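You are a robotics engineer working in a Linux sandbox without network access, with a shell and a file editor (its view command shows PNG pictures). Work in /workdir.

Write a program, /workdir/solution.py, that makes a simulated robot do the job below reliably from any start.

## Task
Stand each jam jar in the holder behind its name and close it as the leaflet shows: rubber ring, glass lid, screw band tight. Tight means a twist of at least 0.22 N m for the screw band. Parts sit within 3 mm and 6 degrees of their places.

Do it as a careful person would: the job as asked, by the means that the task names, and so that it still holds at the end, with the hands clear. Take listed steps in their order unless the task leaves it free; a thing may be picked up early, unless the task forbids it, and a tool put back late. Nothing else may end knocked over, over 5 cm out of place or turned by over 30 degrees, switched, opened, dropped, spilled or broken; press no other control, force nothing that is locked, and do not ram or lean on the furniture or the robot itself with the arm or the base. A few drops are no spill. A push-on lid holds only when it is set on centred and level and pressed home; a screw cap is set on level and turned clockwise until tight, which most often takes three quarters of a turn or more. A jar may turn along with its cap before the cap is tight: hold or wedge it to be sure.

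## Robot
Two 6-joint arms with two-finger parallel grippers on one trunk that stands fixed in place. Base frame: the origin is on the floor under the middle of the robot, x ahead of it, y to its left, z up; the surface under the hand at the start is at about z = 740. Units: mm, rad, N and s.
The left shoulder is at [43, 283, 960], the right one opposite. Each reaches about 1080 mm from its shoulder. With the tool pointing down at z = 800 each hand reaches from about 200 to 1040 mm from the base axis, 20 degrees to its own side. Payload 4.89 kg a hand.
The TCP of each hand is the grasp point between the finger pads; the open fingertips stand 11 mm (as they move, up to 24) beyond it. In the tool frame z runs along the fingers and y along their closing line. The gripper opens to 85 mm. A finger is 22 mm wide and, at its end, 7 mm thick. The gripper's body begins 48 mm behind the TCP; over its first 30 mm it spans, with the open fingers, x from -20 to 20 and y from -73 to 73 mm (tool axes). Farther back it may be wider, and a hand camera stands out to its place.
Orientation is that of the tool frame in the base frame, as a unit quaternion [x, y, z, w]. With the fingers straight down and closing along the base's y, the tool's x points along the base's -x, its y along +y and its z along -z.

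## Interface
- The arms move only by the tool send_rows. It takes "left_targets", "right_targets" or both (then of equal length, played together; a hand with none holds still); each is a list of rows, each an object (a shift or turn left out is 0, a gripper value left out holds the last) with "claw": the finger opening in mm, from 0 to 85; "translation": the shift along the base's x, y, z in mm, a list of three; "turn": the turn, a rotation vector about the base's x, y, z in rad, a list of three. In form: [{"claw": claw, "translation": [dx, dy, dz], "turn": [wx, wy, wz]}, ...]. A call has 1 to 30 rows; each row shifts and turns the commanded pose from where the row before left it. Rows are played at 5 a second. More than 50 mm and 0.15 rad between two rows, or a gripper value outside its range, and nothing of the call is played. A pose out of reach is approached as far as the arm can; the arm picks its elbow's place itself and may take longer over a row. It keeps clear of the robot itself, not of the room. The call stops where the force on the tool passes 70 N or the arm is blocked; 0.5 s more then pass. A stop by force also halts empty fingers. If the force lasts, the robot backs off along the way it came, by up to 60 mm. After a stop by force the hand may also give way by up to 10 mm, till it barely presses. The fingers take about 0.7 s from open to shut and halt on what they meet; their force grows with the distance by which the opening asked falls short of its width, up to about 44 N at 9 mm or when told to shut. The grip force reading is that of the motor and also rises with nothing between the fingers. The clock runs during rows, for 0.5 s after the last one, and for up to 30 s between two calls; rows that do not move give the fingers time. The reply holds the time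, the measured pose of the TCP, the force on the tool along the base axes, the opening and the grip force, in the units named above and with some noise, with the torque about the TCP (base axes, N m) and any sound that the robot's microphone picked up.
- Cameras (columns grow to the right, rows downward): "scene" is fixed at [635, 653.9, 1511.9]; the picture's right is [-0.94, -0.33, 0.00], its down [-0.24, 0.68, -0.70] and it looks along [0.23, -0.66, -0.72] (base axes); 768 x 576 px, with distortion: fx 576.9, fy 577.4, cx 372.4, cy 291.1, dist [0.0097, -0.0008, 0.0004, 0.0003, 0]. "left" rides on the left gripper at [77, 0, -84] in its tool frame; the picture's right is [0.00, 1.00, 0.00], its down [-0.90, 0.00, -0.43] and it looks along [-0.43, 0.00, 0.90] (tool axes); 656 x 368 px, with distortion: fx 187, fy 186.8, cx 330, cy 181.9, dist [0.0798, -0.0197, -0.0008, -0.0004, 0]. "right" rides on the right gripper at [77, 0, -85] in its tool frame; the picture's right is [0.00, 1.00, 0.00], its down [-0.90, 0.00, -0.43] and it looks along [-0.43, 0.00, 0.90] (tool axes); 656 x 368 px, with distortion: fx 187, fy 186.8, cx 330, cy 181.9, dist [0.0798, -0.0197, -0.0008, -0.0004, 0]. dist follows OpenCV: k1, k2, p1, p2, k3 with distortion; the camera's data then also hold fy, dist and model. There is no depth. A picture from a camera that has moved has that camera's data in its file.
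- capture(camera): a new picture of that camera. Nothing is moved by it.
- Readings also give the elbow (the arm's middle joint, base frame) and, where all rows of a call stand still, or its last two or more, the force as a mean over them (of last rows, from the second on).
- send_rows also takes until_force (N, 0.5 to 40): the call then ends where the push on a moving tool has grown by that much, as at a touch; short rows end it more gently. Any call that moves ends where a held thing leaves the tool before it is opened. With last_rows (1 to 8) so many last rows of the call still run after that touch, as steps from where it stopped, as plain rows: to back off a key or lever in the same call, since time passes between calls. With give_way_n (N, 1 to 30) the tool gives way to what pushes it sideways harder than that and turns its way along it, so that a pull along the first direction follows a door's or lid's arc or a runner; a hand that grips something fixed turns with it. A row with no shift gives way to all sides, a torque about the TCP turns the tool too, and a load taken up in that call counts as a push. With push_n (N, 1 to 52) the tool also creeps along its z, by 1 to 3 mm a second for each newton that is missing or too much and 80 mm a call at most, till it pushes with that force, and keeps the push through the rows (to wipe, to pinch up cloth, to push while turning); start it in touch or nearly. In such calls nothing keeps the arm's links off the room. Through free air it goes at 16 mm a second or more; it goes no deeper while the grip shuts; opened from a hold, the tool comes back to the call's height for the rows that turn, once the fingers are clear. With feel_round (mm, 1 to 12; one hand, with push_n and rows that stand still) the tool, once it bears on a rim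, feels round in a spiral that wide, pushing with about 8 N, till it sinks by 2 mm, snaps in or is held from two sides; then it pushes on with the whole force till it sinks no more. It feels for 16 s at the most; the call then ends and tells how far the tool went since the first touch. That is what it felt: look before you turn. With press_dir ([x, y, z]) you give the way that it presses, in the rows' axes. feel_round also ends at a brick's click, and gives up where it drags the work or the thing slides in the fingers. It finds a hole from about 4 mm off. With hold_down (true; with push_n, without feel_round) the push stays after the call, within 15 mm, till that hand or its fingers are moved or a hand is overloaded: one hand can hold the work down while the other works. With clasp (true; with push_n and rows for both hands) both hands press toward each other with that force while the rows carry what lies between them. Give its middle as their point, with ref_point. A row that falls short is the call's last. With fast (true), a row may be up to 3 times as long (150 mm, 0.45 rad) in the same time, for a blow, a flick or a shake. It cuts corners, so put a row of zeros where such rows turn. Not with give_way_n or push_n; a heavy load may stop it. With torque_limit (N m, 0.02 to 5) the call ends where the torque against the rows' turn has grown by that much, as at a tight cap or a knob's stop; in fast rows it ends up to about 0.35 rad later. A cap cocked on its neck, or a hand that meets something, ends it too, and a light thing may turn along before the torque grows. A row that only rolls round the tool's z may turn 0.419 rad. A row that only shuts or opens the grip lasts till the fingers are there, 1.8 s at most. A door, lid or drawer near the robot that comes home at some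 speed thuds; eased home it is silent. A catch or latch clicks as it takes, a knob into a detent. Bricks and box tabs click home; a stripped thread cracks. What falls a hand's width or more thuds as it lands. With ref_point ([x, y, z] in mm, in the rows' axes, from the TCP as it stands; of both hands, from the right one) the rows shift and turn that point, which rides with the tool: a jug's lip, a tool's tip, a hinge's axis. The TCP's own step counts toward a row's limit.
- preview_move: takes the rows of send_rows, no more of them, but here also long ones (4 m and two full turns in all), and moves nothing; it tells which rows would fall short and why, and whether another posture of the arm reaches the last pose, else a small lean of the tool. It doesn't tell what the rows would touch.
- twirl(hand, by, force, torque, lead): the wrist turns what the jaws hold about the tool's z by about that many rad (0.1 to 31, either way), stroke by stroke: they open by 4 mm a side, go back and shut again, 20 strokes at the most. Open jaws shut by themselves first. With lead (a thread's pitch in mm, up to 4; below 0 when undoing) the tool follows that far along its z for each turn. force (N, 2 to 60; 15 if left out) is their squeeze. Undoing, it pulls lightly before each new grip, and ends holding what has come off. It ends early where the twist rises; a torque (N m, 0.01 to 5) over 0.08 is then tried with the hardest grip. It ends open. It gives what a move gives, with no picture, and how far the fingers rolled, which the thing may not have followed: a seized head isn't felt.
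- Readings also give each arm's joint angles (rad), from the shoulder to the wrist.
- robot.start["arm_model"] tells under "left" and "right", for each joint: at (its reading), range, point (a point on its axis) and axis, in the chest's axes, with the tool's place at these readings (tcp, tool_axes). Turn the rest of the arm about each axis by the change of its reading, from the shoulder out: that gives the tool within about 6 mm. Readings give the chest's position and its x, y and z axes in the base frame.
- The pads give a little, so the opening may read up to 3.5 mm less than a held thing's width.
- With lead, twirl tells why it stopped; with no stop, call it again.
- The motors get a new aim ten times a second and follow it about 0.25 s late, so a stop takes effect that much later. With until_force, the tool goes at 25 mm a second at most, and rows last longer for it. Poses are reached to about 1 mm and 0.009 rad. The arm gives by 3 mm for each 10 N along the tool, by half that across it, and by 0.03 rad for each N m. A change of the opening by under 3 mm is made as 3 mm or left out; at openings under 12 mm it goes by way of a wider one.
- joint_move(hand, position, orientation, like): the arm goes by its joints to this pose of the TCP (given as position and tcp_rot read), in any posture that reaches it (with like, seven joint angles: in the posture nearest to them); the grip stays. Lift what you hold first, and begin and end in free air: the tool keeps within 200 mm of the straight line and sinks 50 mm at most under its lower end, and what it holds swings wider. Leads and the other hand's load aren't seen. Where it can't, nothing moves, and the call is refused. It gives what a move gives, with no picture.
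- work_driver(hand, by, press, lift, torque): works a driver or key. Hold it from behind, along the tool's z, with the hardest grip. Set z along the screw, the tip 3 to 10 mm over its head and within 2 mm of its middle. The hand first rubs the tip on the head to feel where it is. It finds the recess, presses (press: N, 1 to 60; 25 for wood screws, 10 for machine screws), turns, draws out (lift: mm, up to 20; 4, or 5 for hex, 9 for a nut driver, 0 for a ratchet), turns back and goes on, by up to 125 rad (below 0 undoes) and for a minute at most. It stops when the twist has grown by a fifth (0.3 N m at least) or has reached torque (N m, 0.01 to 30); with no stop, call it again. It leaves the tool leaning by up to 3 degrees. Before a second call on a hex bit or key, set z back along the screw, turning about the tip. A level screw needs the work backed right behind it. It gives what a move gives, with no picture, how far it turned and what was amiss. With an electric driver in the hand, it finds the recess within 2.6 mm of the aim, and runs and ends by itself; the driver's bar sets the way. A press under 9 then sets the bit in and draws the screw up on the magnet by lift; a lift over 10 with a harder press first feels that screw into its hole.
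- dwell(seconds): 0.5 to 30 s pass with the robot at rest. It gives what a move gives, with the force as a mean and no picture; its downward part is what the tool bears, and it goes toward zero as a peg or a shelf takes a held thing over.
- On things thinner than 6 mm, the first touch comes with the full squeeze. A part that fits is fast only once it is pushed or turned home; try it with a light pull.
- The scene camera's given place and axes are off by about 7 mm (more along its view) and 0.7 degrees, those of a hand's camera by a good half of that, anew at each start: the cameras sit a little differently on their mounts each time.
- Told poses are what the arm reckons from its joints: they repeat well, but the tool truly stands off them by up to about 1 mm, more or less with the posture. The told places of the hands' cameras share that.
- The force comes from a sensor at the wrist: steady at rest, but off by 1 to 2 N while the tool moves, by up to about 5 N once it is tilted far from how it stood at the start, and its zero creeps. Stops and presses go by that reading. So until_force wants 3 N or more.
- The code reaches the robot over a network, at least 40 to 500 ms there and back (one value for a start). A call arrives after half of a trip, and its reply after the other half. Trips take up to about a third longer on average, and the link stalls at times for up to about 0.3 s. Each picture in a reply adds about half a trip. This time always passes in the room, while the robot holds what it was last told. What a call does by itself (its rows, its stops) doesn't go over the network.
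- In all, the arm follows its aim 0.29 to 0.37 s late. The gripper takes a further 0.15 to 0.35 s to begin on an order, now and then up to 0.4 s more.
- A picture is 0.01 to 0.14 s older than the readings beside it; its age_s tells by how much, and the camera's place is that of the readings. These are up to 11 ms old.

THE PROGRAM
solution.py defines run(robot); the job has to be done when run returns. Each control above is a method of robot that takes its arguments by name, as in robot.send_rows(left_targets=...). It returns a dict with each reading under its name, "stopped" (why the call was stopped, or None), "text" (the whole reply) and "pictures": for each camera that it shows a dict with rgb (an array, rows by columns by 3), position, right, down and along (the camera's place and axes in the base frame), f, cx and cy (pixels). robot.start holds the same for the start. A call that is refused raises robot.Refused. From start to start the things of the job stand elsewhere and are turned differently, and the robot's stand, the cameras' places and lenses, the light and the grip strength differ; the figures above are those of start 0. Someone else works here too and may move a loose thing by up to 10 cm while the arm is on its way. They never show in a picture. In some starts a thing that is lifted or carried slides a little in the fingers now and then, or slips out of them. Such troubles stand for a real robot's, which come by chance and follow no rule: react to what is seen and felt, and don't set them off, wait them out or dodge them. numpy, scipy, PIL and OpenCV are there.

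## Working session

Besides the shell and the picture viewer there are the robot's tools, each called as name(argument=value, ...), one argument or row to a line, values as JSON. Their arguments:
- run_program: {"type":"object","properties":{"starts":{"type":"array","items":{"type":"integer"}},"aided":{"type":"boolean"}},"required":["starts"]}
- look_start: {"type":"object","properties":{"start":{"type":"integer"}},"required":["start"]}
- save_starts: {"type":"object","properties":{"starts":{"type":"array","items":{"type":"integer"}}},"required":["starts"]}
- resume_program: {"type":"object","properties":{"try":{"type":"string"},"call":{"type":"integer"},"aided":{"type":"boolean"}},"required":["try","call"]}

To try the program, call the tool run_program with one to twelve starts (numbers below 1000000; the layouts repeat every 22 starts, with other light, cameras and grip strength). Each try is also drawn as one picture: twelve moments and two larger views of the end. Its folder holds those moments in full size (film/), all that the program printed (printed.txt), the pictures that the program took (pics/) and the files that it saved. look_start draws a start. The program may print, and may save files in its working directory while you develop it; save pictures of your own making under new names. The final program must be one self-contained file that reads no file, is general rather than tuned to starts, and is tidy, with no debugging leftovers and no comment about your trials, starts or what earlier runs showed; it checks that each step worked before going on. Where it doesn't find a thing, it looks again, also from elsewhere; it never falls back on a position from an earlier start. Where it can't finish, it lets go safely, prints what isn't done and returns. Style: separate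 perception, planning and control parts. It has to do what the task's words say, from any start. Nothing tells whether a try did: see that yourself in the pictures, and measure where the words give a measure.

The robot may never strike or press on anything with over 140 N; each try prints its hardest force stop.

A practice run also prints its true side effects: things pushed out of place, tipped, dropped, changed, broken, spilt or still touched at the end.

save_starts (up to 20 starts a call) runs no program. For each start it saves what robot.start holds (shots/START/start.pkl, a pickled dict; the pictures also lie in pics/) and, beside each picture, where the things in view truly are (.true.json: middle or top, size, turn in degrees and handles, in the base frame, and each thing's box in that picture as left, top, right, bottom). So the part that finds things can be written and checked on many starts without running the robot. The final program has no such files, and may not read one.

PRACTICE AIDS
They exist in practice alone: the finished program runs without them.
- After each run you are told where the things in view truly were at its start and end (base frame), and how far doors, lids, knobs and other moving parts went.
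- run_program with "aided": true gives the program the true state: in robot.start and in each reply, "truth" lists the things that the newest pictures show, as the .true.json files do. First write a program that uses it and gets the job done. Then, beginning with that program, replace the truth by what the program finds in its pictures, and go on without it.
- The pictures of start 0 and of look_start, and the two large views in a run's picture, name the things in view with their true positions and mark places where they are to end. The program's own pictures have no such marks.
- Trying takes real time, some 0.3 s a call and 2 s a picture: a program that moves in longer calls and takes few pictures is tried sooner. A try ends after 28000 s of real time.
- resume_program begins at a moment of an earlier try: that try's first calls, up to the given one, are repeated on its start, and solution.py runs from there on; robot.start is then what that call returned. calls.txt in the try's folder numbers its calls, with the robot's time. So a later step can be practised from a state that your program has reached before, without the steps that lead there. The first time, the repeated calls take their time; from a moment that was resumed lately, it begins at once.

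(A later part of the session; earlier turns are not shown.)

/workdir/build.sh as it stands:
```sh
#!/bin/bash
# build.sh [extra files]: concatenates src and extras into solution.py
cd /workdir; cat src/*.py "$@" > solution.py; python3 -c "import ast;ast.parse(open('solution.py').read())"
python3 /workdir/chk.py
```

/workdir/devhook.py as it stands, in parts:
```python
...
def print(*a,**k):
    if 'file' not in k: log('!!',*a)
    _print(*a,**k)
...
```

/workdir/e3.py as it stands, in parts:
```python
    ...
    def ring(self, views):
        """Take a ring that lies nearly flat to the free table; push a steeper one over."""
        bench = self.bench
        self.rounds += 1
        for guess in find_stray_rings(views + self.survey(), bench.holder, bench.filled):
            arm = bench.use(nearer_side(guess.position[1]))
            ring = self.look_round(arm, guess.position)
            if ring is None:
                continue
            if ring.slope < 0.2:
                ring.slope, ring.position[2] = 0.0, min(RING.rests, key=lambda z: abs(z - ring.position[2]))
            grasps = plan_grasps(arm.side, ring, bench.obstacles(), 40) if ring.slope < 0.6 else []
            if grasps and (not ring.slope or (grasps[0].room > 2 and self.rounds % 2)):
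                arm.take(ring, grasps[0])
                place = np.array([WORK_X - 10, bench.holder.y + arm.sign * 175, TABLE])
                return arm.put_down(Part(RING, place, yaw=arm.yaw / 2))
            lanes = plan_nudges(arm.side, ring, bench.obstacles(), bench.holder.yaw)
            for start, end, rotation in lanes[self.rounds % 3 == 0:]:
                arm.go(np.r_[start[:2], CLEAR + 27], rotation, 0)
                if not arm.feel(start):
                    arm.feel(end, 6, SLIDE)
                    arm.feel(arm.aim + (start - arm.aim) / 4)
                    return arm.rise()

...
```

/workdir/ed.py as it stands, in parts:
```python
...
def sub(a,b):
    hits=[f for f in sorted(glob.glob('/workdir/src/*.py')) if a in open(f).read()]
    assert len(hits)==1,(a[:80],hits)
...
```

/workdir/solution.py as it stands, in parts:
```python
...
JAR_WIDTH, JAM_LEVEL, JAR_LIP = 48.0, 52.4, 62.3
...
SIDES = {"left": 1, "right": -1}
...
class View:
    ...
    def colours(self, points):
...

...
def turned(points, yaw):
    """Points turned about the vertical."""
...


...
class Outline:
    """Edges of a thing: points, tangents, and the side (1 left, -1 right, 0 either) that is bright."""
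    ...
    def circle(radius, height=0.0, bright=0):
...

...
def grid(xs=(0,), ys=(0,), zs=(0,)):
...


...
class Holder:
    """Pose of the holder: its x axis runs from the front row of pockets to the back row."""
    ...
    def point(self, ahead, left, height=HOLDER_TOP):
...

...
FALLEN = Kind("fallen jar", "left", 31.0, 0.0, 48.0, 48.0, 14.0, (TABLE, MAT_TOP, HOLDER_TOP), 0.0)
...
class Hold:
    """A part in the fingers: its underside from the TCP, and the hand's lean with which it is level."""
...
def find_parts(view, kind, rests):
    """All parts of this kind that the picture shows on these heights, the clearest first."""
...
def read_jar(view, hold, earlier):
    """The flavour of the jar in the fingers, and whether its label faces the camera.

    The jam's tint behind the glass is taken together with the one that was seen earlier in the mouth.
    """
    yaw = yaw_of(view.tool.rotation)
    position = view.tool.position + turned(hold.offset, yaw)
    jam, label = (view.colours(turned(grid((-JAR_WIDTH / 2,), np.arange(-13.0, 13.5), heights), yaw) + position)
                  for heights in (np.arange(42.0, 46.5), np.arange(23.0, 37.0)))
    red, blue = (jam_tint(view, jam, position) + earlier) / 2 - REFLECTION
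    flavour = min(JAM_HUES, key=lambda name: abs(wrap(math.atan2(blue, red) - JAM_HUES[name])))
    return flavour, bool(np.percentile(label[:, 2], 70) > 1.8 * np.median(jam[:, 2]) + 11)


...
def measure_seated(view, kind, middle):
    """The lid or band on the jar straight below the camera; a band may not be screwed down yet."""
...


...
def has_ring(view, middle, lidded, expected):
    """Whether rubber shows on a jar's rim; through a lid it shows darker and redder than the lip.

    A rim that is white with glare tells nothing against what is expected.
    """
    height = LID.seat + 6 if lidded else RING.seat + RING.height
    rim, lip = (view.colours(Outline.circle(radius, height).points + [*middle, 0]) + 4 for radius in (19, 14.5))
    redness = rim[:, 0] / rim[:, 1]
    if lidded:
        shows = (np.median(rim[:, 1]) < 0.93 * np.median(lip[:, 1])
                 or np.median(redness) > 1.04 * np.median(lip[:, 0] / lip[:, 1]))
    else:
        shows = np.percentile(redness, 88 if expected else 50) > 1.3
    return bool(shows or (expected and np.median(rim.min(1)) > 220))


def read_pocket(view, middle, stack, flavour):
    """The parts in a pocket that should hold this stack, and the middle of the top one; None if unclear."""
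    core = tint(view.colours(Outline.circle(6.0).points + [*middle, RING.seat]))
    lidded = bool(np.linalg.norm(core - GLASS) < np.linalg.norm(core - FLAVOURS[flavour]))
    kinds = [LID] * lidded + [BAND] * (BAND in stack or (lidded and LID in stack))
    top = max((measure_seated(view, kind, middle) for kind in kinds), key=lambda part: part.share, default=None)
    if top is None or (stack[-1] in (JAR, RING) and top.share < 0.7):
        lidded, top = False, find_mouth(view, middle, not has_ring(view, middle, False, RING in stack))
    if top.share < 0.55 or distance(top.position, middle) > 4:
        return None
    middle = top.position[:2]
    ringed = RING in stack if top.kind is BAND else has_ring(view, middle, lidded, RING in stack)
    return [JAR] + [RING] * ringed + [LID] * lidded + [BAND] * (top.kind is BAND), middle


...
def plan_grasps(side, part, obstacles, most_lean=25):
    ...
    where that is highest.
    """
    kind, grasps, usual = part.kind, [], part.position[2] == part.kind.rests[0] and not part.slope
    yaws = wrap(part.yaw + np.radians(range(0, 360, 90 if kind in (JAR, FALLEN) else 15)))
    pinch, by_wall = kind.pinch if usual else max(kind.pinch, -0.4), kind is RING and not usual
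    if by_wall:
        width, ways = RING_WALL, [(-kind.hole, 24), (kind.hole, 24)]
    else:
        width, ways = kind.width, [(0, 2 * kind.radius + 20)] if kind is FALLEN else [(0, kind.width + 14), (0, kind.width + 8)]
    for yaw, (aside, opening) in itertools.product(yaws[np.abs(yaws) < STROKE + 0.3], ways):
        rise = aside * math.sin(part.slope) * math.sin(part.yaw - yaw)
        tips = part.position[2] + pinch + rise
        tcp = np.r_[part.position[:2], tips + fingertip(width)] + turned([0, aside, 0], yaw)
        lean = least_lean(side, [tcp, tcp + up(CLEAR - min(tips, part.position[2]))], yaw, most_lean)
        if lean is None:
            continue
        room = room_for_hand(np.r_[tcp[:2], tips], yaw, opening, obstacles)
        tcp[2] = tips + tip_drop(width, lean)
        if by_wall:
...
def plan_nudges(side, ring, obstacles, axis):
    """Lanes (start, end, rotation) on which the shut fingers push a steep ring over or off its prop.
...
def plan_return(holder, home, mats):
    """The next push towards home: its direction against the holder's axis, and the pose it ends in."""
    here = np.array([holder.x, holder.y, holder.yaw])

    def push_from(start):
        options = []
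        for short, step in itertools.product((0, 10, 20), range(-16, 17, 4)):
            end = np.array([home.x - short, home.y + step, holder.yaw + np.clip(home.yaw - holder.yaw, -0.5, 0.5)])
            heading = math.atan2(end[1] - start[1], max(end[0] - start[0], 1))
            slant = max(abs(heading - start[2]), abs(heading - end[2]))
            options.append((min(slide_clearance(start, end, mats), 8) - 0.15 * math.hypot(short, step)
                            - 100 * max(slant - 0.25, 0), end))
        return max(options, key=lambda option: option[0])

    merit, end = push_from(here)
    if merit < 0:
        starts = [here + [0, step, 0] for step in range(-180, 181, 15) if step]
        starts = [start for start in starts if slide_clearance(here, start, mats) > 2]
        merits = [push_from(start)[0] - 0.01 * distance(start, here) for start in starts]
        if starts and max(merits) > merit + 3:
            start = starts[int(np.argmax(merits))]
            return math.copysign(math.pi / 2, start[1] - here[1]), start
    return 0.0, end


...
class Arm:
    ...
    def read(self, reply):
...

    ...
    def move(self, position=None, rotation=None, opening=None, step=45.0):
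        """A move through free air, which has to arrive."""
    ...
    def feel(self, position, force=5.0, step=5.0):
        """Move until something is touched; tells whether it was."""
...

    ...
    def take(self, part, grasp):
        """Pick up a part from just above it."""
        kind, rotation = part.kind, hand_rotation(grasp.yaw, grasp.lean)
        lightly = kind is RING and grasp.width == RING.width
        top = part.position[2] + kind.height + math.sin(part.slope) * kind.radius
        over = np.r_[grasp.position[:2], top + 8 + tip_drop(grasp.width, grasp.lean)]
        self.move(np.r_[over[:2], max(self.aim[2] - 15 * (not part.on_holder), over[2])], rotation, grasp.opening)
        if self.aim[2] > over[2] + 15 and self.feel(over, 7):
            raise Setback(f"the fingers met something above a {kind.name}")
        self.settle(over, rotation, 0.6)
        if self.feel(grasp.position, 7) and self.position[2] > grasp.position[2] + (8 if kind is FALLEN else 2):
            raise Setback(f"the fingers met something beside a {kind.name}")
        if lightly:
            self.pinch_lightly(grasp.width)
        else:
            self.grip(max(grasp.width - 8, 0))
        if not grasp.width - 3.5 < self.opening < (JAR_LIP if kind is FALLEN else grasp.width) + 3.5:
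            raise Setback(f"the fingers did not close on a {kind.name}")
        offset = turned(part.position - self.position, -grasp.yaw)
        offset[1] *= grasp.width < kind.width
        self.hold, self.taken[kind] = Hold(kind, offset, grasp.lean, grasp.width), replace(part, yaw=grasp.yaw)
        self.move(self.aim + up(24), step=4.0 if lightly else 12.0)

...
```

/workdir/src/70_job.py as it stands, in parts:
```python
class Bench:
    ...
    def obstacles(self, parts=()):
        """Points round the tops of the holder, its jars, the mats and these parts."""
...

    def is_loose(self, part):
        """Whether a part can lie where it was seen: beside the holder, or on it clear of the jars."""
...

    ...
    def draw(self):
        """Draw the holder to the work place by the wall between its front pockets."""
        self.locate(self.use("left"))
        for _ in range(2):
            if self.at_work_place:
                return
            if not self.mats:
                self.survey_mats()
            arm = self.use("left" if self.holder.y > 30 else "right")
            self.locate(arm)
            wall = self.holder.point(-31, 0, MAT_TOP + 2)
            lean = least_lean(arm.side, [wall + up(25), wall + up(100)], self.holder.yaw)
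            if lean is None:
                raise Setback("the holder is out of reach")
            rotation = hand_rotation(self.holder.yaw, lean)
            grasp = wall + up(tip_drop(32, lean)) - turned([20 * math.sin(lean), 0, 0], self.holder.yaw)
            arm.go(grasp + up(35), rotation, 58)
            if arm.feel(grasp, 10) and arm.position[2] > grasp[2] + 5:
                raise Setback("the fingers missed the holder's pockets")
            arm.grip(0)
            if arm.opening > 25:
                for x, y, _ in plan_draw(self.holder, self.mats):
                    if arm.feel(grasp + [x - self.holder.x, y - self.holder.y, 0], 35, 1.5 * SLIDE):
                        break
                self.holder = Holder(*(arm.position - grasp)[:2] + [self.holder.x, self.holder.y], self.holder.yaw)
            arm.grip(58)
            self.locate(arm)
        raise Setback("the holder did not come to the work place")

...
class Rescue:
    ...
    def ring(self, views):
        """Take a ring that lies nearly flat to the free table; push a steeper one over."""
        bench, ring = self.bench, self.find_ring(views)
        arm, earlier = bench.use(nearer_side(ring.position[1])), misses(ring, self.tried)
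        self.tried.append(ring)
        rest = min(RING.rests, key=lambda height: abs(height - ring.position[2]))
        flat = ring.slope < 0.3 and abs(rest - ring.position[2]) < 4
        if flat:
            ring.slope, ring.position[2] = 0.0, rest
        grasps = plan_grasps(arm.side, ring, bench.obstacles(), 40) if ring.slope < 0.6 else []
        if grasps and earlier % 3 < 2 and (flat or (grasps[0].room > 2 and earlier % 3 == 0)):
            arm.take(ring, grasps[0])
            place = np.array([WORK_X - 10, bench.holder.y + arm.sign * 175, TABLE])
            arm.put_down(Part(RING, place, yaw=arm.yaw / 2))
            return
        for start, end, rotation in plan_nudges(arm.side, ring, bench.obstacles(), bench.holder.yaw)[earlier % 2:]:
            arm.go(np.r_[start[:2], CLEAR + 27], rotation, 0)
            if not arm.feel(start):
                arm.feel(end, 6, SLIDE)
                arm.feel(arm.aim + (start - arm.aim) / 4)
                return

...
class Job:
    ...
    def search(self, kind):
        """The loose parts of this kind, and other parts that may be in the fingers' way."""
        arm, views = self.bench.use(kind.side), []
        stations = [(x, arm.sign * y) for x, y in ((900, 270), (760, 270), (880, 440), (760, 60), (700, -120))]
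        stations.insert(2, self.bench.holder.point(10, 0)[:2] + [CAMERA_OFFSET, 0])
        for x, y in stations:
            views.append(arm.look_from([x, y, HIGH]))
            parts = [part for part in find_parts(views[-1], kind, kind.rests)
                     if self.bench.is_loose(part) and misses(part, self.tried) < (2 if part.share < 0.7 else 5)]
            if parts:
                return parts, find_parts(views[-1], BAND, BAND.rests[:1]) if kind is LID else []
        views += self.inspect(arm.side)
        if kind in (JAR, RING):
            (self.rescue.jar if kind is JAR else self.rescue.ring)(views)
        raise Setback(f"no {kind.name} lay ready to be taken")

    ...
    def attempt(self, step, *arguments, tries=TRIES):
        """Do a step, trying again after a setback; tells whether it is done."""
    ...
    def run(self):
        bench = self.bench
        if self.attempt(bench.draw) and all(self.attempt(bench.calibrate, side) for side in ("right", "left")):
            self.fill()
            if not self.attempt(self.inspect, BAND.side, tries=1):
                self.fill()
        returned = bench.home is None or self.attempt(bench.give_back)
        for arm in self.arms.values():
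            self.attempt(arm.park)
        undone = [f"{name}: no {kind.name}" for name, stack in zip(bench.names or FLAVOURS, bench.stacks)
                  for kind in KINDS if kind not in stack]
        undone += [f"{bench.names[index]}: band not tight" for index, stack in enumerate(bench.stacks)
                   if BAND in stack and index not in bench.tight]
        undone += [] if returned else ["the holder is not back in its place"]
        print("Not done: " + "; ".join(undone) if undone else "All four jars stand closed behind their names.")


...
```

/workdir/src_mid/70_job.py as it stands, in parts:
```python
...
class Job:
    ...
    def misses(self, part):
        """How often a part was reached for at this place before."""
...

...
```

```bash
cd /workdir; python3 - <<'E'
from ed import sub
sub('''    jam, label = (view.colours(turned(grid((-JAR_WIDTH / 2,), np.arange(-13.0, 13.5), heights), yaw) + position)
                  for heights in (np.arange(42.0, 46.5), np.arange(23.0, 37.0)))
''','''    patches = (grid((-JAR_WIDTH / 2,), np.arange(-13.0, 13.5), heights)
               for heights in (np.arange(42.0, 46.5), np.arange(23.0, 37.0)))
    jam, label = (view.colours(turned(patch, yaw) + position) for patch in patches)
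''')
sub('''    rim, lip = (view.colours(Outline.circle(radius, height).points + [*middle, 0]) + 4 for radius in (19, 14.5))
''','''    rim, lip = (view.colours(Outline.circle(radius, height).points + [*middle, 0]) + 4
                for radius in (19, 14.5))
''')
sub('''    top = max((measure_seated(view, kind, middle) for kind in kinds), key=lambda part: part.share, default=None)
''','''    tops = [measure_seated(view, kind, middle) for kind in kinds]
    top = max(tops, key=lambda part: part.share, default=None)
''')
sub('''    else:
        width, ways = kind.width, [(0, 2 * kind.radius + 20)] if kind is FALLEN else [(0, kind.width + 14), (0, kind.width + 8)]
''','''    else:
        width, ways = kind.width, [(0, kind.width + spare) for spare in ((34,) if kind is FALLEN else (14, 8))]
''')
sub('''            end = np.array([home.x - short, home.y + step, holder.yaw + np.clip(home.yaw - holder.yaw, -0.5, 0.5)])
''','''            end = np.array([home.x - short, home.y + step, yaw])
''')
sub('''    here = np.array([holder.x, holder.y, holder.yaw])

''','''    here = np.array([holder.x, holder.y, holder.yaw])
    yaw = holder.yaw + np.clip(home.yaw - holder.yaw, -0.5, 0.5)

''')
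sub('''        self.move(np.r_[over[:2], max(self.aim[2] - 15 * (not part.on_holder), over[2])], rotation, grasp.opening)
''','''        height = max(self.aim[2] - 15 * (not part.on_holder), over[2])
        self.move(np.r_[over[:2], height], rotation, grasp.opening)
''')
sub('''        if self.feel(grasp.position, 7) and self.position[2] > grasp.position[2] + (8 if kind is FALLEN else 2):
''','''        slack = 8 if kind is FALLEN else 2
        if self.feel(grasp.position, 7) and self.position[2] > grasp.position[2] + slack:
''')
sub('''        self.hold, self.taken[kind] = Hold(kind, offset, grasp.lean, grasp.width), replace(part, yaw=grasp.yaw)
''','''        self.hold = Hold(kind, offset, grasp.lean, grasp.width)
        self.taken[kind] = replace(part, yaw=grasp.yaw)
''')
sub('''                self.holder = Holder(*(arm.position - grasp)[:2] + [self.holder.x, self.holder.y], self.holder.yaw)
''','''                x, y, _ = self.holder.point(0, 0) + arm.position - grasp
                self.holder = Holder(x, y, self.holder.yaw)
''')
sub('''        for start, end, rotation in plan_nudges(arm.side, ring, bench.obstacles(), bench.holder.yaw)[earlier % 2:]:
''','''        lanes = plan_nudges(arm.side, ring, bench.obstacles(), bench.holder.yaw)
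        for start, end, rotation in lanes[earlier % 2:]:
''')
sub('''        stations = [(x, arm.sign * y) for x, y in ((900, 270), (760, 270), (880, 440), (760, 60), (700, -120))]
''','''        stations = [(900, 270), (760, 270), (880, 440), (760, 60), (700, -120)]
        stations = [(x, y * arm.sign) for x, y in stations]
''')
sub('''            parts = [part for part in find_parts(views[-1], kind, kind.rests)
                     if self.bench.is_loose(part) and misses(part, self.tried) < (2 if part.share < 0.7 else 5)]
''','''            parts = [part for part in find_parts(views[-1], kind, kind.rests) if self.bench.is_loose(part)
                     and misses(part, self.tried) < (2 if part.share < 0.7 else 5)]
''')
sub('''and all(self.attempt(bench.calibrate, side) for side in ("right", "left")):''','''and all(self.attempt(bench.calibrate, side) for side in reversed(SIDES)):''')
sub('''        print("Not done: " + "; ".join(undone) if undone else "All four jars stand closed behind their names.")
''','''        print("Not done: " + "; ".join(undone) if undone else "All four jars stand closed in their pockets.")
''')
E
awk 'length>111{print FILENAME":"FNR": "$0}' src/*.py; ./build.sh devhook.py; sed -n '/^    def lower/,$p' src/70_job.py | sed -n '/def attempt/,$p'; python3 -c "
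exec(open('solution.py').read()); print(list(reversed(SIDES)))"; rm -rf src_mid; cp -r src src_037
```

```text
arity self.bench.tight.add(index) 1739
arity inspected.add(level) 1794
attr part.sum 279
    def attempt(self, step, *arguments, tries=TRIES):
        """Do a step, trying again after a setback; tells whether it is done."""
        for _ in range(tries):
            try:
                step(*arguments)
                return True
            except Setback as setback:
                print(f"Setback: {setback}.")
                self.free_hands()
        return False

    def free_hands(self):
        """Set down what is held and draw back."""
        for arm in self.arms.values():
            try:
                if arm.hold:
                    arm.put_down()
                elif arm.position[2] < CLEAR:
                    arm.grip(arm.opening + 11 if arm.squeeze > 2 else arm.opening)
                arm.rise()
            except Setback as setback:
                print(f"Setback: {setback}.")

    def add(self, kind, index):
        if any(arm.hold for arm in self.arms.values()):
            raise Setback("a hand is not free")
        arm = self.fetch(kind)
        {JAR: self.stand_jar, RING: self.lay_ring, LID: self.lay_lid, BAND: self.start_band}[kind](arm, index)

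    def next_step(self, index):
        bench, stack = self.bench, self.bench.stacks[index]
        if not bench.at_work_place and min(bench.filled, default=2) >= 2:
            return (bench.draw,)
        if stack != list(KINDS[:len(stack)]):
            return self.take_off, index
        return (self.tighten, index) if BAND in stack else (self.add, KINDS[len(stack)], index)

    def inspect(self, side):
        """Look whether all parts are still in their pockets; returns the pictures."""
        return [self.look_into(self.bench.use(side), index)[0] for index in self.bench.filled]

    def fill(self):
        """Add the parts in the leaflet's order: first all jars, then all rings, lids and bands."""
        setbacks, inspected = Counter(), set()
        while due := [(len(stack), index) for index, stack in enumerate(self.bench.stacks)
                      if index not in self.bench.tight and setbacks[len(stack), index] < TRIES]:
            level, index = max(due) if max(due)[0] == len(KINDS) else min(due)
            if level < len(KINDS) and level not in inspected:
                inspected.add(level)
                self.attempt(self.inspect, KINDS[level].side, tries=2)
            else:
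                setbacks[level, index] += not self.attempt(*self.next_step(index), tries=1)

    def run(self):
        bench = self.bench
        if self.attempt(bench.draw) and all(self.attempt(bench.calibrate, side) for side in reversed(SIDES)):
            self.fill()
            if not self.attempt(self.inspect, BAND.side, tries=1):
                self.fill()
        returned = bench.home is None or self.attempt(bench.give_back)
        for arm in self.arms.values():
            self.attempt(arm.park)
        undone = [f"{name}: no {kind.name}" for name, stack in zip(bench.names or FLAVOURS, bench.stacks)
                  for kind in KINDS if kind not in stack]
        undone += [f"{bench.names[index]}: band not tight" for index, stack in enumerate(bench.stacks)
                   if BAND in stack and index not in bench.tight]
        undone += [] if returned else ["the holder is not back in its place"]
        print("Not done: " + "; ".join(undone) if undone else "All four jars stand closed in their pockets.")


def run(robot):
    Job(robot).run()
['right', 'left']
```

run_program(
  starts=[134,135,136,137,138,139,140,141,142,143,144,145],
  aided=true,
)

```text
start 134: the program ran to its end; ended at 1250 s after 649 calls; force stops 0; side effects: none; picture: runs/037_start134/film.png
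truly, at the start (base frame, mm): marble jar holder middle [924.0, 56.0, 755.0], turned -83.0 degrees; strawberry jam jar middle [937.0, 293.0, 783.0], turned -86.0 degrees; apricot jam jar middle [943.0, 214.0, 783.0], turned -86.0 degrees; plum jam jar middle [925.0, 453.0, 783.0], turned -86.0 degrees; gooseberry jam jar middle [931.0, 373.0, 783.0], turned -86.0 degrees; rubber ring middle [843.0, 447.0, 762.0], turned -86.0 degrees; rubber ring middle [849.0, 367.0, 762.0], turned -86.0 degrees; rubber ring middle [855.0, 287.0, 762.0], turned -86.0 degrees; rubber ring middle [861.0, 208.0, 762.0], turned -86.0 degrees; glass lid middle [822.0, -95.0, 753.0], turned -91.0 degrees; glass lid middle [820.0, -175.0, 753.0], turned -91.0 degrees; glass lid middle [819.0, -255.0, 753.0], turned -91.0 degrees; glass lid middle [818.0, -335.0, 753.0], turned -91.0 degrees; screw band middle [904.0, -96.0, 762.0], turned 179.0 degrees; screw band middle [902.0, -176.0, 762.0], turned 179.0 degrees; screw band middle [901.0, -256.0, 762.0], turned 179.0 degrees
truly, at the end (base frame, mm): marble jar holder middle [924.0, 57.0, 755.0], turned -83.0 degrees; strawberry jam jar middle [968.0, 104.0, 783.0], turned -83.0 degrees; apricot jam jar middle [978.0, 23.0, 783.0], turned -83.0 degrees; plum jam jar middle [889.0, 94.0, 783.0], turned -84.0 degrees; gooseberry jam jar middle [899.0, 13.0, 783.0], turned -84.0 degrees; glass lid middle [888.0, 94.0, 817.0], turned -87.0 degrees; glass lid middle [978.0, 23.0, 817.0], turned -85.0 degrees; glass lid middle [968.0, 105.0, 817.0], turned -82.0 degrees; glass lid middle [898.0, 13.0, 817.0], turned -86.0 degrees; screw band middle [978.0, 23.0, 815.0], turned 107.0 degrees; screw band middle [889.0, 94.0, 815.0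], turned 107.0 degrees; screw band middle [899.0, 13.0, 815.0], turned 106.0 degrees; screw band middle [968.0, 104.0, 815.0], turned 109.0 degrees; jam jar board middle [900.0, 331.0, 751.0], turned -86.0 degrees; jam lid board middle [868.0, -215.0, 746.0], turned -91.0 degrees
All four jars stand closed in their pockets.

start 135: the program ran to its end; ended at 1068 s after 628 calls; force stops 0; side effects: none; picture: runs/037_start135/film.png
truly, at the start (base frame, mm): marble jar holder middle [884.0, -13.0, 755.0], turned -84.0 degrees; strawberry jam jar middle [927.0, 214.0, 783.0], turned -90.0 degrees; apricot jam jar middle [928.0, 134.0, 783.0], turned -90.0 degrees; plum jam jar middle [926.0, 374.0, 783.0], turned -90.0 degrees; gooseberry jam jar middle [927.0, 294.0, 783.0], turned -90.0 degrees; rubber ring middle [844.0, 373.0, 762.0], turned -90.0 degrees; rubber ring middle [845.0, 293.0, 762.0], turned -90.0 degrees; rubber ring middle [845.0, 213.0, 762.0], turned -90.0 degrees; rubber ring middle [846.0, 133.0, 762.0], turned -90.0 degrees; glass lid middle [857.0, -165.0, 753.0], turned -90.0 degrees; glass lid middle [857.0, -245.0, 753.0], turned -90.0 degrees; glass lid middle [857.0, -325.0, 753.0], turned -90.0 degrees; glass lid middle [857.0, -405.0, 753.0], turned -90.0 degrees; screw band middle [939.0, -165.0, 762.0], turned 180.0 degrees; screw band middle [939.0, -245.0, 762.0], turned 180.0 degrees; screw band middle [939.0, -325.0, 762.0], turned 180.0 degrees
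truly, at the end (base frame, mm): marble jar holder middle [879.0, -6.0, 755.0], turned -83.0 degrees; strawberry jam jar middle [923.0, 41.0, 783.0], turned -81.0 degrees; apricot jam jar middle [933.0, -42.0, 783.0], turned -82.0 degrees; plum jam jar middle [844.0, 31.0, 783.0], turned -81.0 degrees; gooseberry jam jar middle [854.0, -51.0, 783.0], turned -82.0 degrees; glass lid middle [923.0, 41.0, 817.0], turned -82.0 degrees; glass lid middle [933.0, -41.0, 817.0], turned -79.0 degrees; glass lid middle [844.0, 30.0, 817.0], turned -81.0 degrees; glass lid middle [853.0, -51.0, 817.0], turned -82.0 degrees; screw band middle [933.0, -42.0, 815.0], turned 107.0 degrees; screw band middle [854.0, -51.0, 815.0], turned 107.0 degrees; screw band middle [844.0, 31.0, 815.0], turned 106.0 degrees; screw band middle [923.0, 41.0, 815.0], turned 108.0 degrees; jam jar board middle [893.0, 254.0, 751.0], turned -90.0 degrees; jam lid board middle [905.0, -285.0, 746.0], turned -90.0 degrees
All four jars stand closed in their pockets.

start 136: the program ran to its end; ended at 1262 s after 632 calls; force stops 0; side effects: none; picture: runs/037_start136/film.png
truly, at the start (base frame, mm): marble jar holder middle [899.0, -5.0, 755.0], turned -79.0 degrees; strawberry jam jar middle [939.0, 226.0, 783.0], turned -168.0 degrees; apricot jam jar middle [927.0, 159.0, 783.0], turned -94.0 degrees; plum jam jar middle [943.0, 399.0, 783.0], turned -94.0 degrees; gooseberry jam jar middle [938.0, 319.0, 783.0], turned -94.0 degrees; rubber ring middle [861.0, 404.0, 762.0], turned -94.0 degrees; rubber ring middle [856.0, 325.0, 762.0], turned -94.0 degrees; rubber ring middle [850.0, 245.0, 762.0], turned -94.0 degrees; rubber ring middle [845.0, 165.0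, 762.0], turned -94.0 degrees; glass lid middle [832.0, -175.0, 753.0], turned -83.0 degrees; glass lid middle [841.0, -254.0, 753.0], turned -83.0 degrees; glass lid middle [850.0, -333.0, 753.0], turned -83.0 degrees; glass lid middle [859.0, -413.0, 753.0], turned -83.0 degrees; screw band middle [913.0, -165.0, 762.0], turned -173.0 degrees; screw band middle [922.0, -245.0, 762.0], turned -173.0 degrees; screw band middle [932.0, -324.0, 762.0], turned -173.0 degrees
truly, at the end (base frame, mm): marble jar holder middle [897.0, 11.0, 755.0], turned -79.0 degrees; strawberry jam jar middle [938.0, 61.0, 783.0], turned -77.0 degrees; apricot jam jar middle [954.0, -20.0, 783.0], turned -79.0 degrees; plum jam jar middle [860.0, 45.0, 783.0], turned -76.0 degrees; gooseberry jam jar middle [876.0, -36.0, 783.0], turned -77.0 degrees; glass lid middle [938.0, 61.0, 817.0], turned -69.0 degrees; glass lid middle [954.0, -20.0, 817.0], turned -72.0 degrees; glass lid middle [860.0, 45.0, 817.0], turned -67.0 degrees; glass lid middle [876.0, -35.0, 817.0], turned -70.0 degrees; screw band middle [954.0, -20.0, 815.0], turned 111.0 degrees; screw band middle [860.0, 45.0, 815.0], turned 118.0 degrees; screw band middle [876.0, -36.0, 815.0], turned 117.0 degrees; screw band middle [938.0, 61.0, 815.0], turned 119.0 degrees; jam lid board middle [893.0, -288.0, 746.0], turned -83.0 degrees; jam jar board middle [901.0, 281.0, 751.0], turned -94.0 degrees
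All four jars stand closed in their pockets.

start 137: the program ran to its end; ended at 1477 s after 698 calls; force stops 0; side effects: none; picture: runs/037_start137/film.png
truly, at the start (base frame, mm): marble jar holder middle [933.0, -1.0, 755.0], turned -92.0 degrees; strawberry jam jar middle [907.0, 232.0, 783.0], turned -107.0 degrees; apricot jam jar middle [877.0, 140.0, 783.0], turned -110.0 degrees; plum jam jar middle [954.0, 385.0, 783.0], turned -107.0 degrees; gooseberry jam jar middle [931.0, 309.0, 783.0], turned -107.0 degrees; rubber ring middle [876.0, 409.0, 762.0], turned -107.0 degrees; rubber ring middle [852.0, 333.0, 762.0], turned -107.0 degrees; rubber ring middle [829.0, 256.0, 762.0], turned -107.0 degrees; rubber ring middle [805.0, 180.0, 762.0], turned -107.0 degrees; glass lid middle [833.0, -151.0, 753.0], turned -95.0 degrees; glass lid middle [826.0, -231.0, 753.0], turned -95.0 degrees; glass lid middle [818.0, -310.0, 753.0], turned -95.0 degrees; glass lid middle [811.0, -390.0, 753.0], turned -95.0 degrees; screw band middle [915.0, -159.0, 762.0], turned 175.0 degrees; screw band middle [907.0, -238.0, 762.0], turned 175.0 degrees; screw band middle [900.0, -318.0, 762.0], turned 175.0 degrees
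truly, at the end (base frame, mm): marble jar holder middle [926.0, 2.0, 755.0], turned -93.0 degrees; strawberry jam jar middle [977.0, 40.0, 783.0], turned -92.0 degrees; apricot jam jar middle [973.0, -43.0, 783.0], turned -93.0 degrees; plum jam jar middle [897.0, 43.0, 783.0], turned -92.0 degrees; gooseberry jam jar middle [893.0, -38.0, 783.0], turned -93.0 degrees; glass lid middle [973.0, -43.0, 817.0], turned -100.0 degrees; glass lid middle [897.0, 43.0, 817.0], turned -99.0 degrees; glass lid middle [893.0, -38.0, 817.0], turned -101.0 degrees; glass lid middle [977.0, 40.0, 817.0], turned -101.0 degrees; screw band middle [977.0, 40.0, 815.0], turned 95.0 degrees; screw band middle [897.0, 43.0, 815.0], turned 95.0 degrees; screw band middle [893.0, -38.0, 815.0], turned 94.0 degrees; screw band middle [973.0, -43.0, 815.0], turned 94.0 degrees; jam lid board middle [870.0, -275.0, 746.0], turned -95.0 degrees; jam jar board middle [887.0, 280.0, 751.0], turned -107.0 degrees
All four jars stand closed in their pockets.

start 138: the program ran to its end; ended at 1243 s after 641 calls; force stops 0; side effects: none; picture: runs/037_start138/film.png
truly, at the start (base frame, mm): marble jar holder middle [910.0, -7.0, 755.0], turned -100.0 degrees; strawberry jam jar middle [907.0, 243.0, 783.0], turned -89.0 degrees; apricot jam jar middle [909.0, 163.0, 783.0], turned -89.0 degrees; plum jam jar middle [904.0, 403.0, 783.0], turned -89.0 degrees; gooseberry jam jar middle [906.0, 323.0, 783.0], turned -89.0 degrees; rubber ring middle [822.0, 402.0, 762.0], turned -89.0 degrees; rubber ring middle [824.0, 322.0, 762.0], turned -89.0 degrees; rubber ring middle [825.0, 242.0, 762.0], turned -89.0 degrees; rubber ring middle [827.0, 162.0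, 762.0], turned -89.0 degrees; glass lid middle [810.0, -179.0, 753.0], turned -81.0 degrees; glass lid middle [823.0, -258.0, 753.0], turned -81.0 degrees; glass lid middle [836.0, -337.0, 753.0], turned -81.0 degrees; glass lid middle [850.0, -416.0, 753.0], turned -81.0 degrees; screw band middle [891.0, -166.0, 762.0], turned -171.0 degrees; screw band middle [904.0, -245.0, 762.0], turned -171.0 degrees; screw band middle [917.0, -324.0, 762.0], turned -171.0 degrees
truly, at the end (base frame, mm): marble jar holder middle [900.0, -15.0, 755.0], turned -100.0 degrees; strawberry jam jar middle [956.0, 16.0, 783.0], turned -99.0 degrees; apricot jam jar middle [941.0, -64.0, 783.0], turned -101.0 degrees; plum jam jar middle [877.0, 31.0, 783.0], turned -100.0 degrees; gooseberry jam jar middle [863.0, -50.0, 783.0], turned -102.0 degrees; glass lid middle [956.0, 16.0, 817.0], turned -87.0 degrees; glass lid middle [941.0, -65.0, 817.0], turned -94.0 degrees; glass lid middle [863.0, -49.0, 817.0], turned -94.0 degrees; glass lid middle [877.0, 31.0, 817.0], turned -91.0 degrees; screw band middle [941.0, -64.0, 815.0], turned 120.0 degrees; screw band middle [863.0, -50.0, 815.0], turned 114.0 degrees; screw band middle [877.0, 31.0, 815.0], turned 115.0 degrees; screw band middle [956.0, 16.0, 815.0], turned 118.0 degrees; jam jar board middle [873.0, 283.0, 751.0], turned -89.0 degrees; jam lid board middle [877.0, -290.0, 746.0], turned -81.0 degrees
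Setback: a jar slipped out of the fingers.
All four jars stand closed in their pockets.

start 139: the program ran to its end; ended at 1021 s after 611 calls; force stops 0; side effects: none; picture: runs/037_start139/film.png
truly, at the start (base frame, mm): marble jar holder middle [880.0, -18.0, 755.0], turned -96.0 degrees; strawberry jam jar middle [909.0, 225.0, 783.0], turned -91.0 degrees; apricot jam jar middle [909.0, 145.0, 783.0], turned -91.0 degrees; plum jam jar middle [911.0, 385.0, 783.0], turned -91.0 degrees; gooseberry jam jar middle [910.0, 305.0, 783.0], turned -91.0 degrees; rubber ring middle [829.0, 385.0, 762.0], turned -91.0 degrees; rubber ring middle [828.0, 305.0, 762.0], turned -91.0 degrees; rubber ring middle [827.0, 225.0, 762.0], turned -91.0 degrees; rubber ring middle [827.0, 145.0, 762.0], turned -91.0 degrees; glass lid middle [857.0, -165.0, 753.0], turned -90.0 degrees; glass lid middle [857.0, -245.0, 753.0], turned -90.0 degrees; glass lid middle [857.0, -325.0, 753.0], turned -90.0 degrees; glass lid middle [857.0, -405.0, 753.0], turned -90.0 degrees; screw band middle [939.0, -165.0, 762.0], turned 180.0 degrees; screw band middle [939.0, -245.0, 762.0], turned 180.0 degrees; screw band middle [939.0, -325.0, 762.0], turned 180.0 degrees
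truly, at the end (base frame, mm): marble jar holder middle [883.0, -18.0, 755.0], turned -96.0 degrees; strawberry jam jar middle [936.0, 18.0, 783.0], turned -95.0 degrees; apricot jam jar middle [928.0, -65.0, 783.0], turned -95.0 degrees; plum jam jar middle [857.0, 25.0, 783.0], turned -93.0 degrees; gooseberry jam jar middle [848.0, -57.0, 783.0], turned -96.0 degrees; glass lid middle [857.0, 25.0, 817.0], turned -89.0 degrees; glass lid middle [928.0, -64.0, 817.0], turned -94.0 degrees; glass lid middle [849.0, -56.0, 817.0], turned -95.0 degrees; glass lid middle [936.0, 18.0, 817.0], turned -96.0 degrees; screw band middle [857.0, 25.0, 815.0], turned 111.0 degrees; screw band middle [848.0, -57.0, 815.0], turned 96.0 degrees; screw band middle [928.0, -65.0, 815.0], turned 116.0 degrees; screw band middle [936.0, 18.0, 815.0], turned 96.0 degrees; jam jar board middle [876.0, 265.0, 751.0], turned -91.0 degrees; jam lid board middle [905.0, -285.0, 746.0], turned -90.0 degrees
Setback: a screw band cannot be taken where it was seen.
All four jars stand closed in their pockets.

start 140: the program ran to its end; ended at 1101 s after 654 calls; force stops 1, the hardest at 70 N; side effects: none; picture: runs/037_start140/film.png
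truly, at the start (base frame, mm): marble jar holder middle [918.0, 62.0, 755.0], turned -100.0 degrees; strawberry jam jar middle [953.0, 311.0, 783.0], turned 175.0 degrees; apricot jam jar middle [939.0, 215.0, 783.0], turned -90.0 degrees; plum jam jar middle [936.0, 447.0, 783.0], turned -125.0 degrees; gooseberry jam jar middle [939.0, 375.0, 783.0], turned -90.0 degrees; rubber ring middle [857.0, 455.0, 762.0], turned -90.0 degrees; rubber ring middle [857.0, 375.0, 762.0], turned -90.0 degrees; rubber ring middle [857.0, 295.0, 762.0], turned -90.0 degrees; rubber ring middle [857.0, 215.0, 762.0], turned -90.0 degrees; glass lid middle [846.0, -97.0, 753.0], turned -86.0 degrees; glass lid middle [851.0, -176.0, 753.0], turned -86.0 degrees; glass lid middle [857.0, -256.0, 753.0], turned -86.0 degrees; glass lid middle [862.0, -336.0, 753.0], turned -86.0 degrees; screw band middle [928.0, -91.0, 762.0], turned -176.0 degrees; screw band middle [933.0, -171.0, 762.0], turned -176.0 degrees; screw band middle [938.0, -251.0, 762.0], turned -176.0 degrees
truly, at the end (base frame, mm): marble jar holder middle [916.0, 45.0, 755.0], turned -100.0 degrees; strawberry jam jar middle [972.0, 77.0, 783.0], turned -99.0 degrees; apricot jam jar middle [958.0, -5.0, 783.0], turned -100.0 degrees; plum jam jar middle [894.0, 90.0, 783.0], turned -98.0 degrees; gooseberry jam jar middle [879.0, 10.0, 783.0], turned -100.0 degrees; glass lid middle [957.0, -5.0, 817.0], turned -94.0 degrees; glass lid middle [894.0, 91.0, 817.0], turned -92.0 degrees; glass lid middle [973.0, 77.0, 817.0], turned -94.0 degrees; glass lid middle [879.0, 10.0, 817.0], turned -93.0 degrees; screw band middle [972.0, 77.0, 815.0], turned 112.0 degrees; screw band middle [958.0, -5.0,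 815.0], turned 112.0 degrees; screw band middle [879.0, 10.0, 815.0], turned 108.0 degrees; screw band middle [894.0, 90.0, 815.0], turned 114.0 degrees; jam jar board middle [905.0, 335.0, 751.0], turned -90.0 degrees; jam lid board middle [903.0, -214.0, 746.0], turned -87.0 degrees
Setback: the fingers did not close on a jar.
All four jars stand closed in their pockets.

start 141: the program ran to its end; ended at 1199 s after 668 calls; force stops 0; side effects: none; picture: runs/037_start141/film.png
truly, at the start (base frame, mm): marble jar holder middle [914.0, 17.0, 755.0], turned -96.0 degrees; strawberry jam jar middle [939.0, 245.0, 783.0], turned -90.0 degrees; apricot jam jar middle [939.0, 165.0, 783.0], turned -90.0 degrees; plum jam jar middle [939.0, 405.0, 783.0], turned -90.0 degrees; gooseberry jam jar middle [939.0, 325.0, 783.0], turned -90.0 degrees; rubber ring middle [857.0, 405.0, 762.0], turned -90.0 degrees; rubber ring middle [857.0, 325.0, 762.0], turned -90.0 degrees; rubber ring middle [857.0, 245.0, 762.0], turned -90.0 degrees; rubber ring middle [857.0, 165.0, 762.0], turned -90.0 degrees; glass lid middle [822.0, -157.0, 753.0], turned -89.0 degrees; glass lid middle [823.0, -237.0, 753.0], turned -89.0 degrees; glass lid middle [824.0, -317.0, 753.0], turned -89.0 degrees; glass lid middle [824.0, -397.0, 753.0], turned -89.0 degrees; screw band middle [904.0, -156.0, 762.0], turned -179.0 degrees; screw band middle [905.0, -236.0, 762.0], turned -179.0 degrees; screw band middle [906.0, -316.0, 762.0], turned -179.0 degrees
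truly, at the end (base frame, mm): marble jar holder middle [916.0, 9.0, 755.0], turned -97.0 degrees; strawberry jam jar middle [970.0, 43.0, 783.0], turned -96.0 degrees; apricot jam jar middle [959.0, -39.0, 783.0], turned -97.0 degrees; plum jam jar middle [891.0, 53.0, 783.0], turned -95.0 degrees; gooseberry jam jar middle [880.0, -28.0, 783.0], turned -96.0 degrees; glass lid middle [960.0, -39.0, 817.0], turned -91.0 degrees; glass lid middle [970.0, 43.0, 817.0], turned -95.0 degrees; glass lid middle [880.0, -28.0, 817.0], turned -97.0 degrees; glass lid middle [891.0, 54.0, 817.0], turned -97.0 degrees; screw band middle [959.0, -39.0, 815.0], turned 104.0 degrees; screw band middle [880.0, -28.0, 815.0], turned 105.0 degrees; screw band middle [891.0, 53.0, 815.0], turned 101.0 degrees; screw band middle [970.0, 43.0, 815.0], turned 118.0 degrees; jam lid board middle [871.0, -276.0, 746.0], turned -89.0 degrees; jam jar board middle [905.0, 285.0, 751.0], turned -90.0 degrees
Setback: the left hand did not arrive (stopped in row 5 (left hand): the held thing left the tool; the commanded pose is now the measured one).
All four jars stand closed in their pockets.

start 142: the program ran to its end; ended at 1150 s after 638 calls; force stops 0; side effects: none; picture: runs/037_start142/film.png
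truly, at the start (base frame, mm): marble jar holder middle [916.0, -22.0, 755.0], turned -91.0 degrees; strawberry jam jar middle [925.0, 230.0, 783.0], turned -81.0 degrees; apricot jam jar middle [923.0, 148.0, 783.0], turned 3.0 degrees; plum jam jar middle [901.0, 389.0, 783.0], turned -81.0 degrees; gooseberry jam jar middle [913.0, 310.0, 783.0], turned -81.0 degrees; rubber ring middle [820.0, 376.0, 762.0], turned -81.0 degrees; rubber ring middle [832.0, 297.0, 762.0], turned -81.0 degrees; rubber ring middle [844.0, 218.0, 762.0], turned -81.0 degrees; rubber ring middle [856.0, 139.0, 762.0], turned -81.0 degrees; glass lid middle [857.0, -165.0, 753.0], turned -90.0 degrees; glass lid middle [857.0, -245.0, 753.0], turned -90.0 degrees; glass lid middle [857.0, -325.0, 753.0], turned -90.0 degrees; glass lid middle [857.0, -405.0, 753.0], turned -90.0 degrees; screw band middle [939.0, -165.0, 762.0], turned 180.0 degrees; screw band middle [939.0, -245.0, 762.0], turned 180.0 degrees; screw band middle [939.0, -325.0, 762.0], turned 180.0 degrees
truly, at the end (base frame, mm): marble jar holder middle [913.0, -14.0, 755.0], turned -90.0 degrees; strawberry jam jar middle [962.0, 27.0, 783.0], turned -90.0 degrees; apricot jam jar middle [962.0, -56.0, 783.0], turned 90.0 degrees; plum jam jar middle [883.0, 27.0, 783.0], turned -88.0 degrees; gooseberry jam jar middle [883.0, -55.0, 783.0], turned -89.0 degrees; glass lid middle [963.0, 28.0, 817.0], turned -97.0 degrees; glass lid middle [962.0, -55.0, 817.0], turned -91.0 degrees; glass lid middle [883.0, -55.0, 817.0], turned -89.0 degrees; glass lid middle [883.0, 28.0, 817.0], turned -87.0 degrees; screw band middle [963.0, -56.0, 815.0], turned 105.0 degrees; screw band middle [883.0, 27.0, 815.0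], turned 107.0 degrees; screw band middle [883.0, -55.0, 815.0], turned 107.0 degrees; screw band middle [962.0, 27.0, 815.0], turned 111.0 degrees; jam jar board middle [885.0, 265.0, 751.0], turned -81.0 degrees; jam lid board middle [905.0, -285.0, 746.0], turned -90.0 degrees
All four jars stand closed in their pockets.

start 143: the program ran to its end; ended at 1087 s after 639 calls; force stops 0; side effects: none; picture: runs/037_start143/film.png
truly, at the start (base frame, mm): marble jar holder middle [902.0, -6.0, 755.0], turned -88.0 degrees; strawberry jam jar middle [903.0, 239.0, 783.0], turned -96.0 degrees; apricot jam jar middle [895.0, 159.0, 783.0], turned -96.0 degrees; plum jam jar middle [938.0, 387.0, 783.0], turned -110.0 degrees; gooseberry jam jar middle [912.0, 318.0, 783.0], turned -96.0 degrees; rubber ring middle [839.0, 407.0, 762.0], turned -96.0 degrees; rubber ring middle [830.0, 327.0, 762.0], turned -96.0 degrees; rubber ring middle [822.0, 247.0, 762.0], turned -96.0 degrees; rubber ring middle [813.0, 168.0, 762.0], turned -96.0 degrees; glass lid middle [857.0, -165.0, 753.0], turned -90.0 degrees; glass lid middle [857.0, -245.0, 753.0], turned -90.0 degrees; glass lid middle [857.0, -325.0, 753.0], turned -90.0 degrees; glass lid middle [857.0, -405.0, 753.0], turned -90.0 degrees; screw band middle [939.0, -165.0, 762.0], turned 180.0 degrees; screw band middle [939.0, -245.0, 762.0], turned 180.0 degrees; screw band middle [939.0, -325.0, 762.0], turned 180.0 degrees
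truly, at the end (base frame, mm): marble jar holder middle [893.0, -1.0, 755.0], turned -88.0 degrees; strawberry jam jar middle [941.0, 42.0, 783.0], turned -86.0 degrees; apricot jam jar middle [944.0, -40.0, 783.0], turned 93.0 degrees; plum jam jar middle [861.0, 39.0, 783.0], turned -85.0 degrees; gooseberry jam jar middle [864.0, -43.0, 783.0], turned -86.0 degrees; glass lid middle [941.0, 42.0, 817.0], turned -85.0 degrees; glass lid middle [944.0, -40.0, 817.0], turned -88.0 degrees; glass lid middle [862.0, 39.0, 817.0], turned -86.0 degrees; glass lid middle [864.0, -44.0, 817.0], turned -85.0 degrees; screw band middle [944.0, -40.0, 815.0], turned 105.0 degrees; screw band middle [861.0, 39.0, 815.0], turned 115.0 degrees; screw band middle [864.0, -43.0, 815.0], turned 108.0 degrees; screw band middle [941.0, 42.0, 815.0], turned -147.0 degrees; jam jar board middle [874.0, 282.0, 751.0], turned -96.0 degrees; jam lid board middle [905.0, -285.0, 746.0], turned -90.0 degrees
Setback: a jar cannot be taken where it was seen.
All four jars stand closed in their pockets.

start 144: the program ran to its end; ended at 1271 s after 699 calls; force stops 0; side effects: none; picture: runs/037_start144/film.png
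truly, at the start (base frame, mm): marble jar holder middle [892.0, -10.0, 755.0], turned -79.0 degrees; strawberry jam jar middle [914.0, 239.0, 783.0], turned -91.0 degrees; apricot jam jar middle [912.0, 159.0, 783.0], turned -91.0 degrees; plum jam jar middle [925.0, 410.0, 783.0], turned 1.0 degrees; gooseberry jam jar middle [916.0, 319.0, 783.0], turned -91.0 degrees; rubber ring middle [835.0, 400.0, 762.0], turned -91.0 degrees; rubber ring middle [834.0, 320.0, 762.0], turned -91.0 degrees; rubber ring middle [832.0, 240.0, 762.0], turned -91.0 degrees; rubber ring middle [830.0, 160.0, 762.0], turned -91.0 degrees; glass lid middle [814.0, -166.0, 753.0], turned -89.0 degrees; glass lid middle [816.0, -246.0, 753.0], turned -89.0 degrees; glass lid middle [819.0, -326.0, 753.0], turned -89.0 degrees; glass lid middle [821.0, -406.0, 753.0], turned -89.0 degrees; screw band middle [896.0, -164.0, 762.0], turned -179.0 degrees; screw band middle [898.0, -244.0, 762.0], turned -179.0 degrees; screw band middle [901.0, -324.0, 762.0], turned -179.0 degrees
truly, at the end (base frame, mm): marble jar holder middle [885.0, 12.0, 755.0], turned -77.0 degrees; strawberry jam jar middle [923.0, 63.0, 783.0], turned -77.0 degrees; apricot jam jar middle [942.0, -17.0, 783.0], turned -77.0 degrees; plum jam jar middle [846.0, 45.0, 783.0], turned 103.0 degrees; gooseberry jam jar middle [864.0, -35.0, 783.0], turned -78.0 degrees; glass lid middle [942.0, -17.0, 817.0], turned -76.0 degrees; glass lid middle [846.0, 44.0, 817.0], turned -74.0 degrees; glass lid middle [865.0, -35.0, 817.0], turned -75.0 degrees; glass lid middle [923.0, 64.0, 817.0], turned -80.0 degrees; screw band middle [942.0, -17.0, 815.0], turned 111.0 degrees; screw band middle [846.0, 45.0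, 815.0], turned 113.0 degrees; screw band middle [864.0, -35.0, 815.0], turned 111.0 degrees; screw band middle [923.0, 63.0, 815.0], turned 111.0 degrees; jam lid board middle [866.0, -285.0, 746.0], turned -89.0 degrees; jam jar board middle [881.0, 279.0, 751.0], turned -91.0 degrees
Setback: a rubber ring slipped out of the fingers.
All four jars stand closed in their pockets.

start 145: the program ran to its end; ended at 1112 s after 642 calls; force stops 0; side effects: none; picture: runs/037_start145/film.png
truly, at the start (base frame, mm): marble jar holder middle [909.0, -4.0, 755.0], turned -74.0 degrees; strawberry jam jar middle [930.0, 242.0, 783.0], turned -94.0 degrees; apricot jam jar middle [925.0, 163.0, 783.0], turned -94.0 degrees; plum jam jar middle [955.0, 391.0, 783.0], turned 70.0 degrees; gooseberry jam jar middle [935.0, 322.0, 783.0], turned -94.0 degrees; rubber ring middle [858.0, 407.0, 762.0], turned -94.0 degrees; rubber ring middle [853.0, 327.0, 762.0], turned -94.0 degrees; rubber ring middle [848.0, 248.0, 762.0], turned -94.0 degrees; rubber ring middle [843.0, 168.0, 762.0], turned -94.0 degrees; glass lid middle [857.0, -165.0, 753.0], turned -90.0 degrees; glass lid middle [857.0, -245.0, 753.0], turned -90.0 degrees; glass lid middle [857.0, -325.0, 753.0], turned -90.0 degrees; glass lid middle [857.0, -405.0, 753.0], turned -90.0 degrees; screw band middle [939.0, -165.0, 762.0], turned 180.0 degrees; screw band middle [939.0, -245.0, 762.0], turned 180.0 degrees; screw band middle [939.0, -325.0, 762.0], turned 180.0 degrees
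truly, at the end (base frame, mm): marble jar holder middle [899.0, 7.0, 755.0], turned -73.0 degrees; strawberry jam jar middle [934.0, 61.0, 783.0], turned -71.0 degrees; apricot jam jar middle [958.0, -17.0, 783.0], turned -73.0 degrees; plum jam jar middle [858.0, 38.0, 783.0], turned 109.0 degrees; gooseberry jam jar middle [881.0, -41.0, 783.0], turned -72.0 degrees; glass lid middle [958.0, -17.0, 817.0], turned -71.0 degrees; glass lid middle [858.0, 39.0, 817.0], turned -72.0 degrees; glass lid middle [881.0, -40.0, 817.0], turned -73.0 degrees; glass lid middle [935.0, 62.0, 817.0], turned -71.0 degrees; screw band middle [934.0, 61.0, 815.0], turned 111.0 degrees; screw band middle [881.0, -41.0, 815.0], turned 109.0 degrees; screw band middle [858.0, 38.0, 815.0], turned 112.0 degrees; screw band middle [958.0, -17.0, 815.0], turned 109.0 degrees; jam jar board middle [899.0, 284.0, 751.0], turned -94.0 degrees; jam lid board middle [905.0, -285.0, 746.0], turned -90.0 degrees
All four jars stand closed in their pockets.
```

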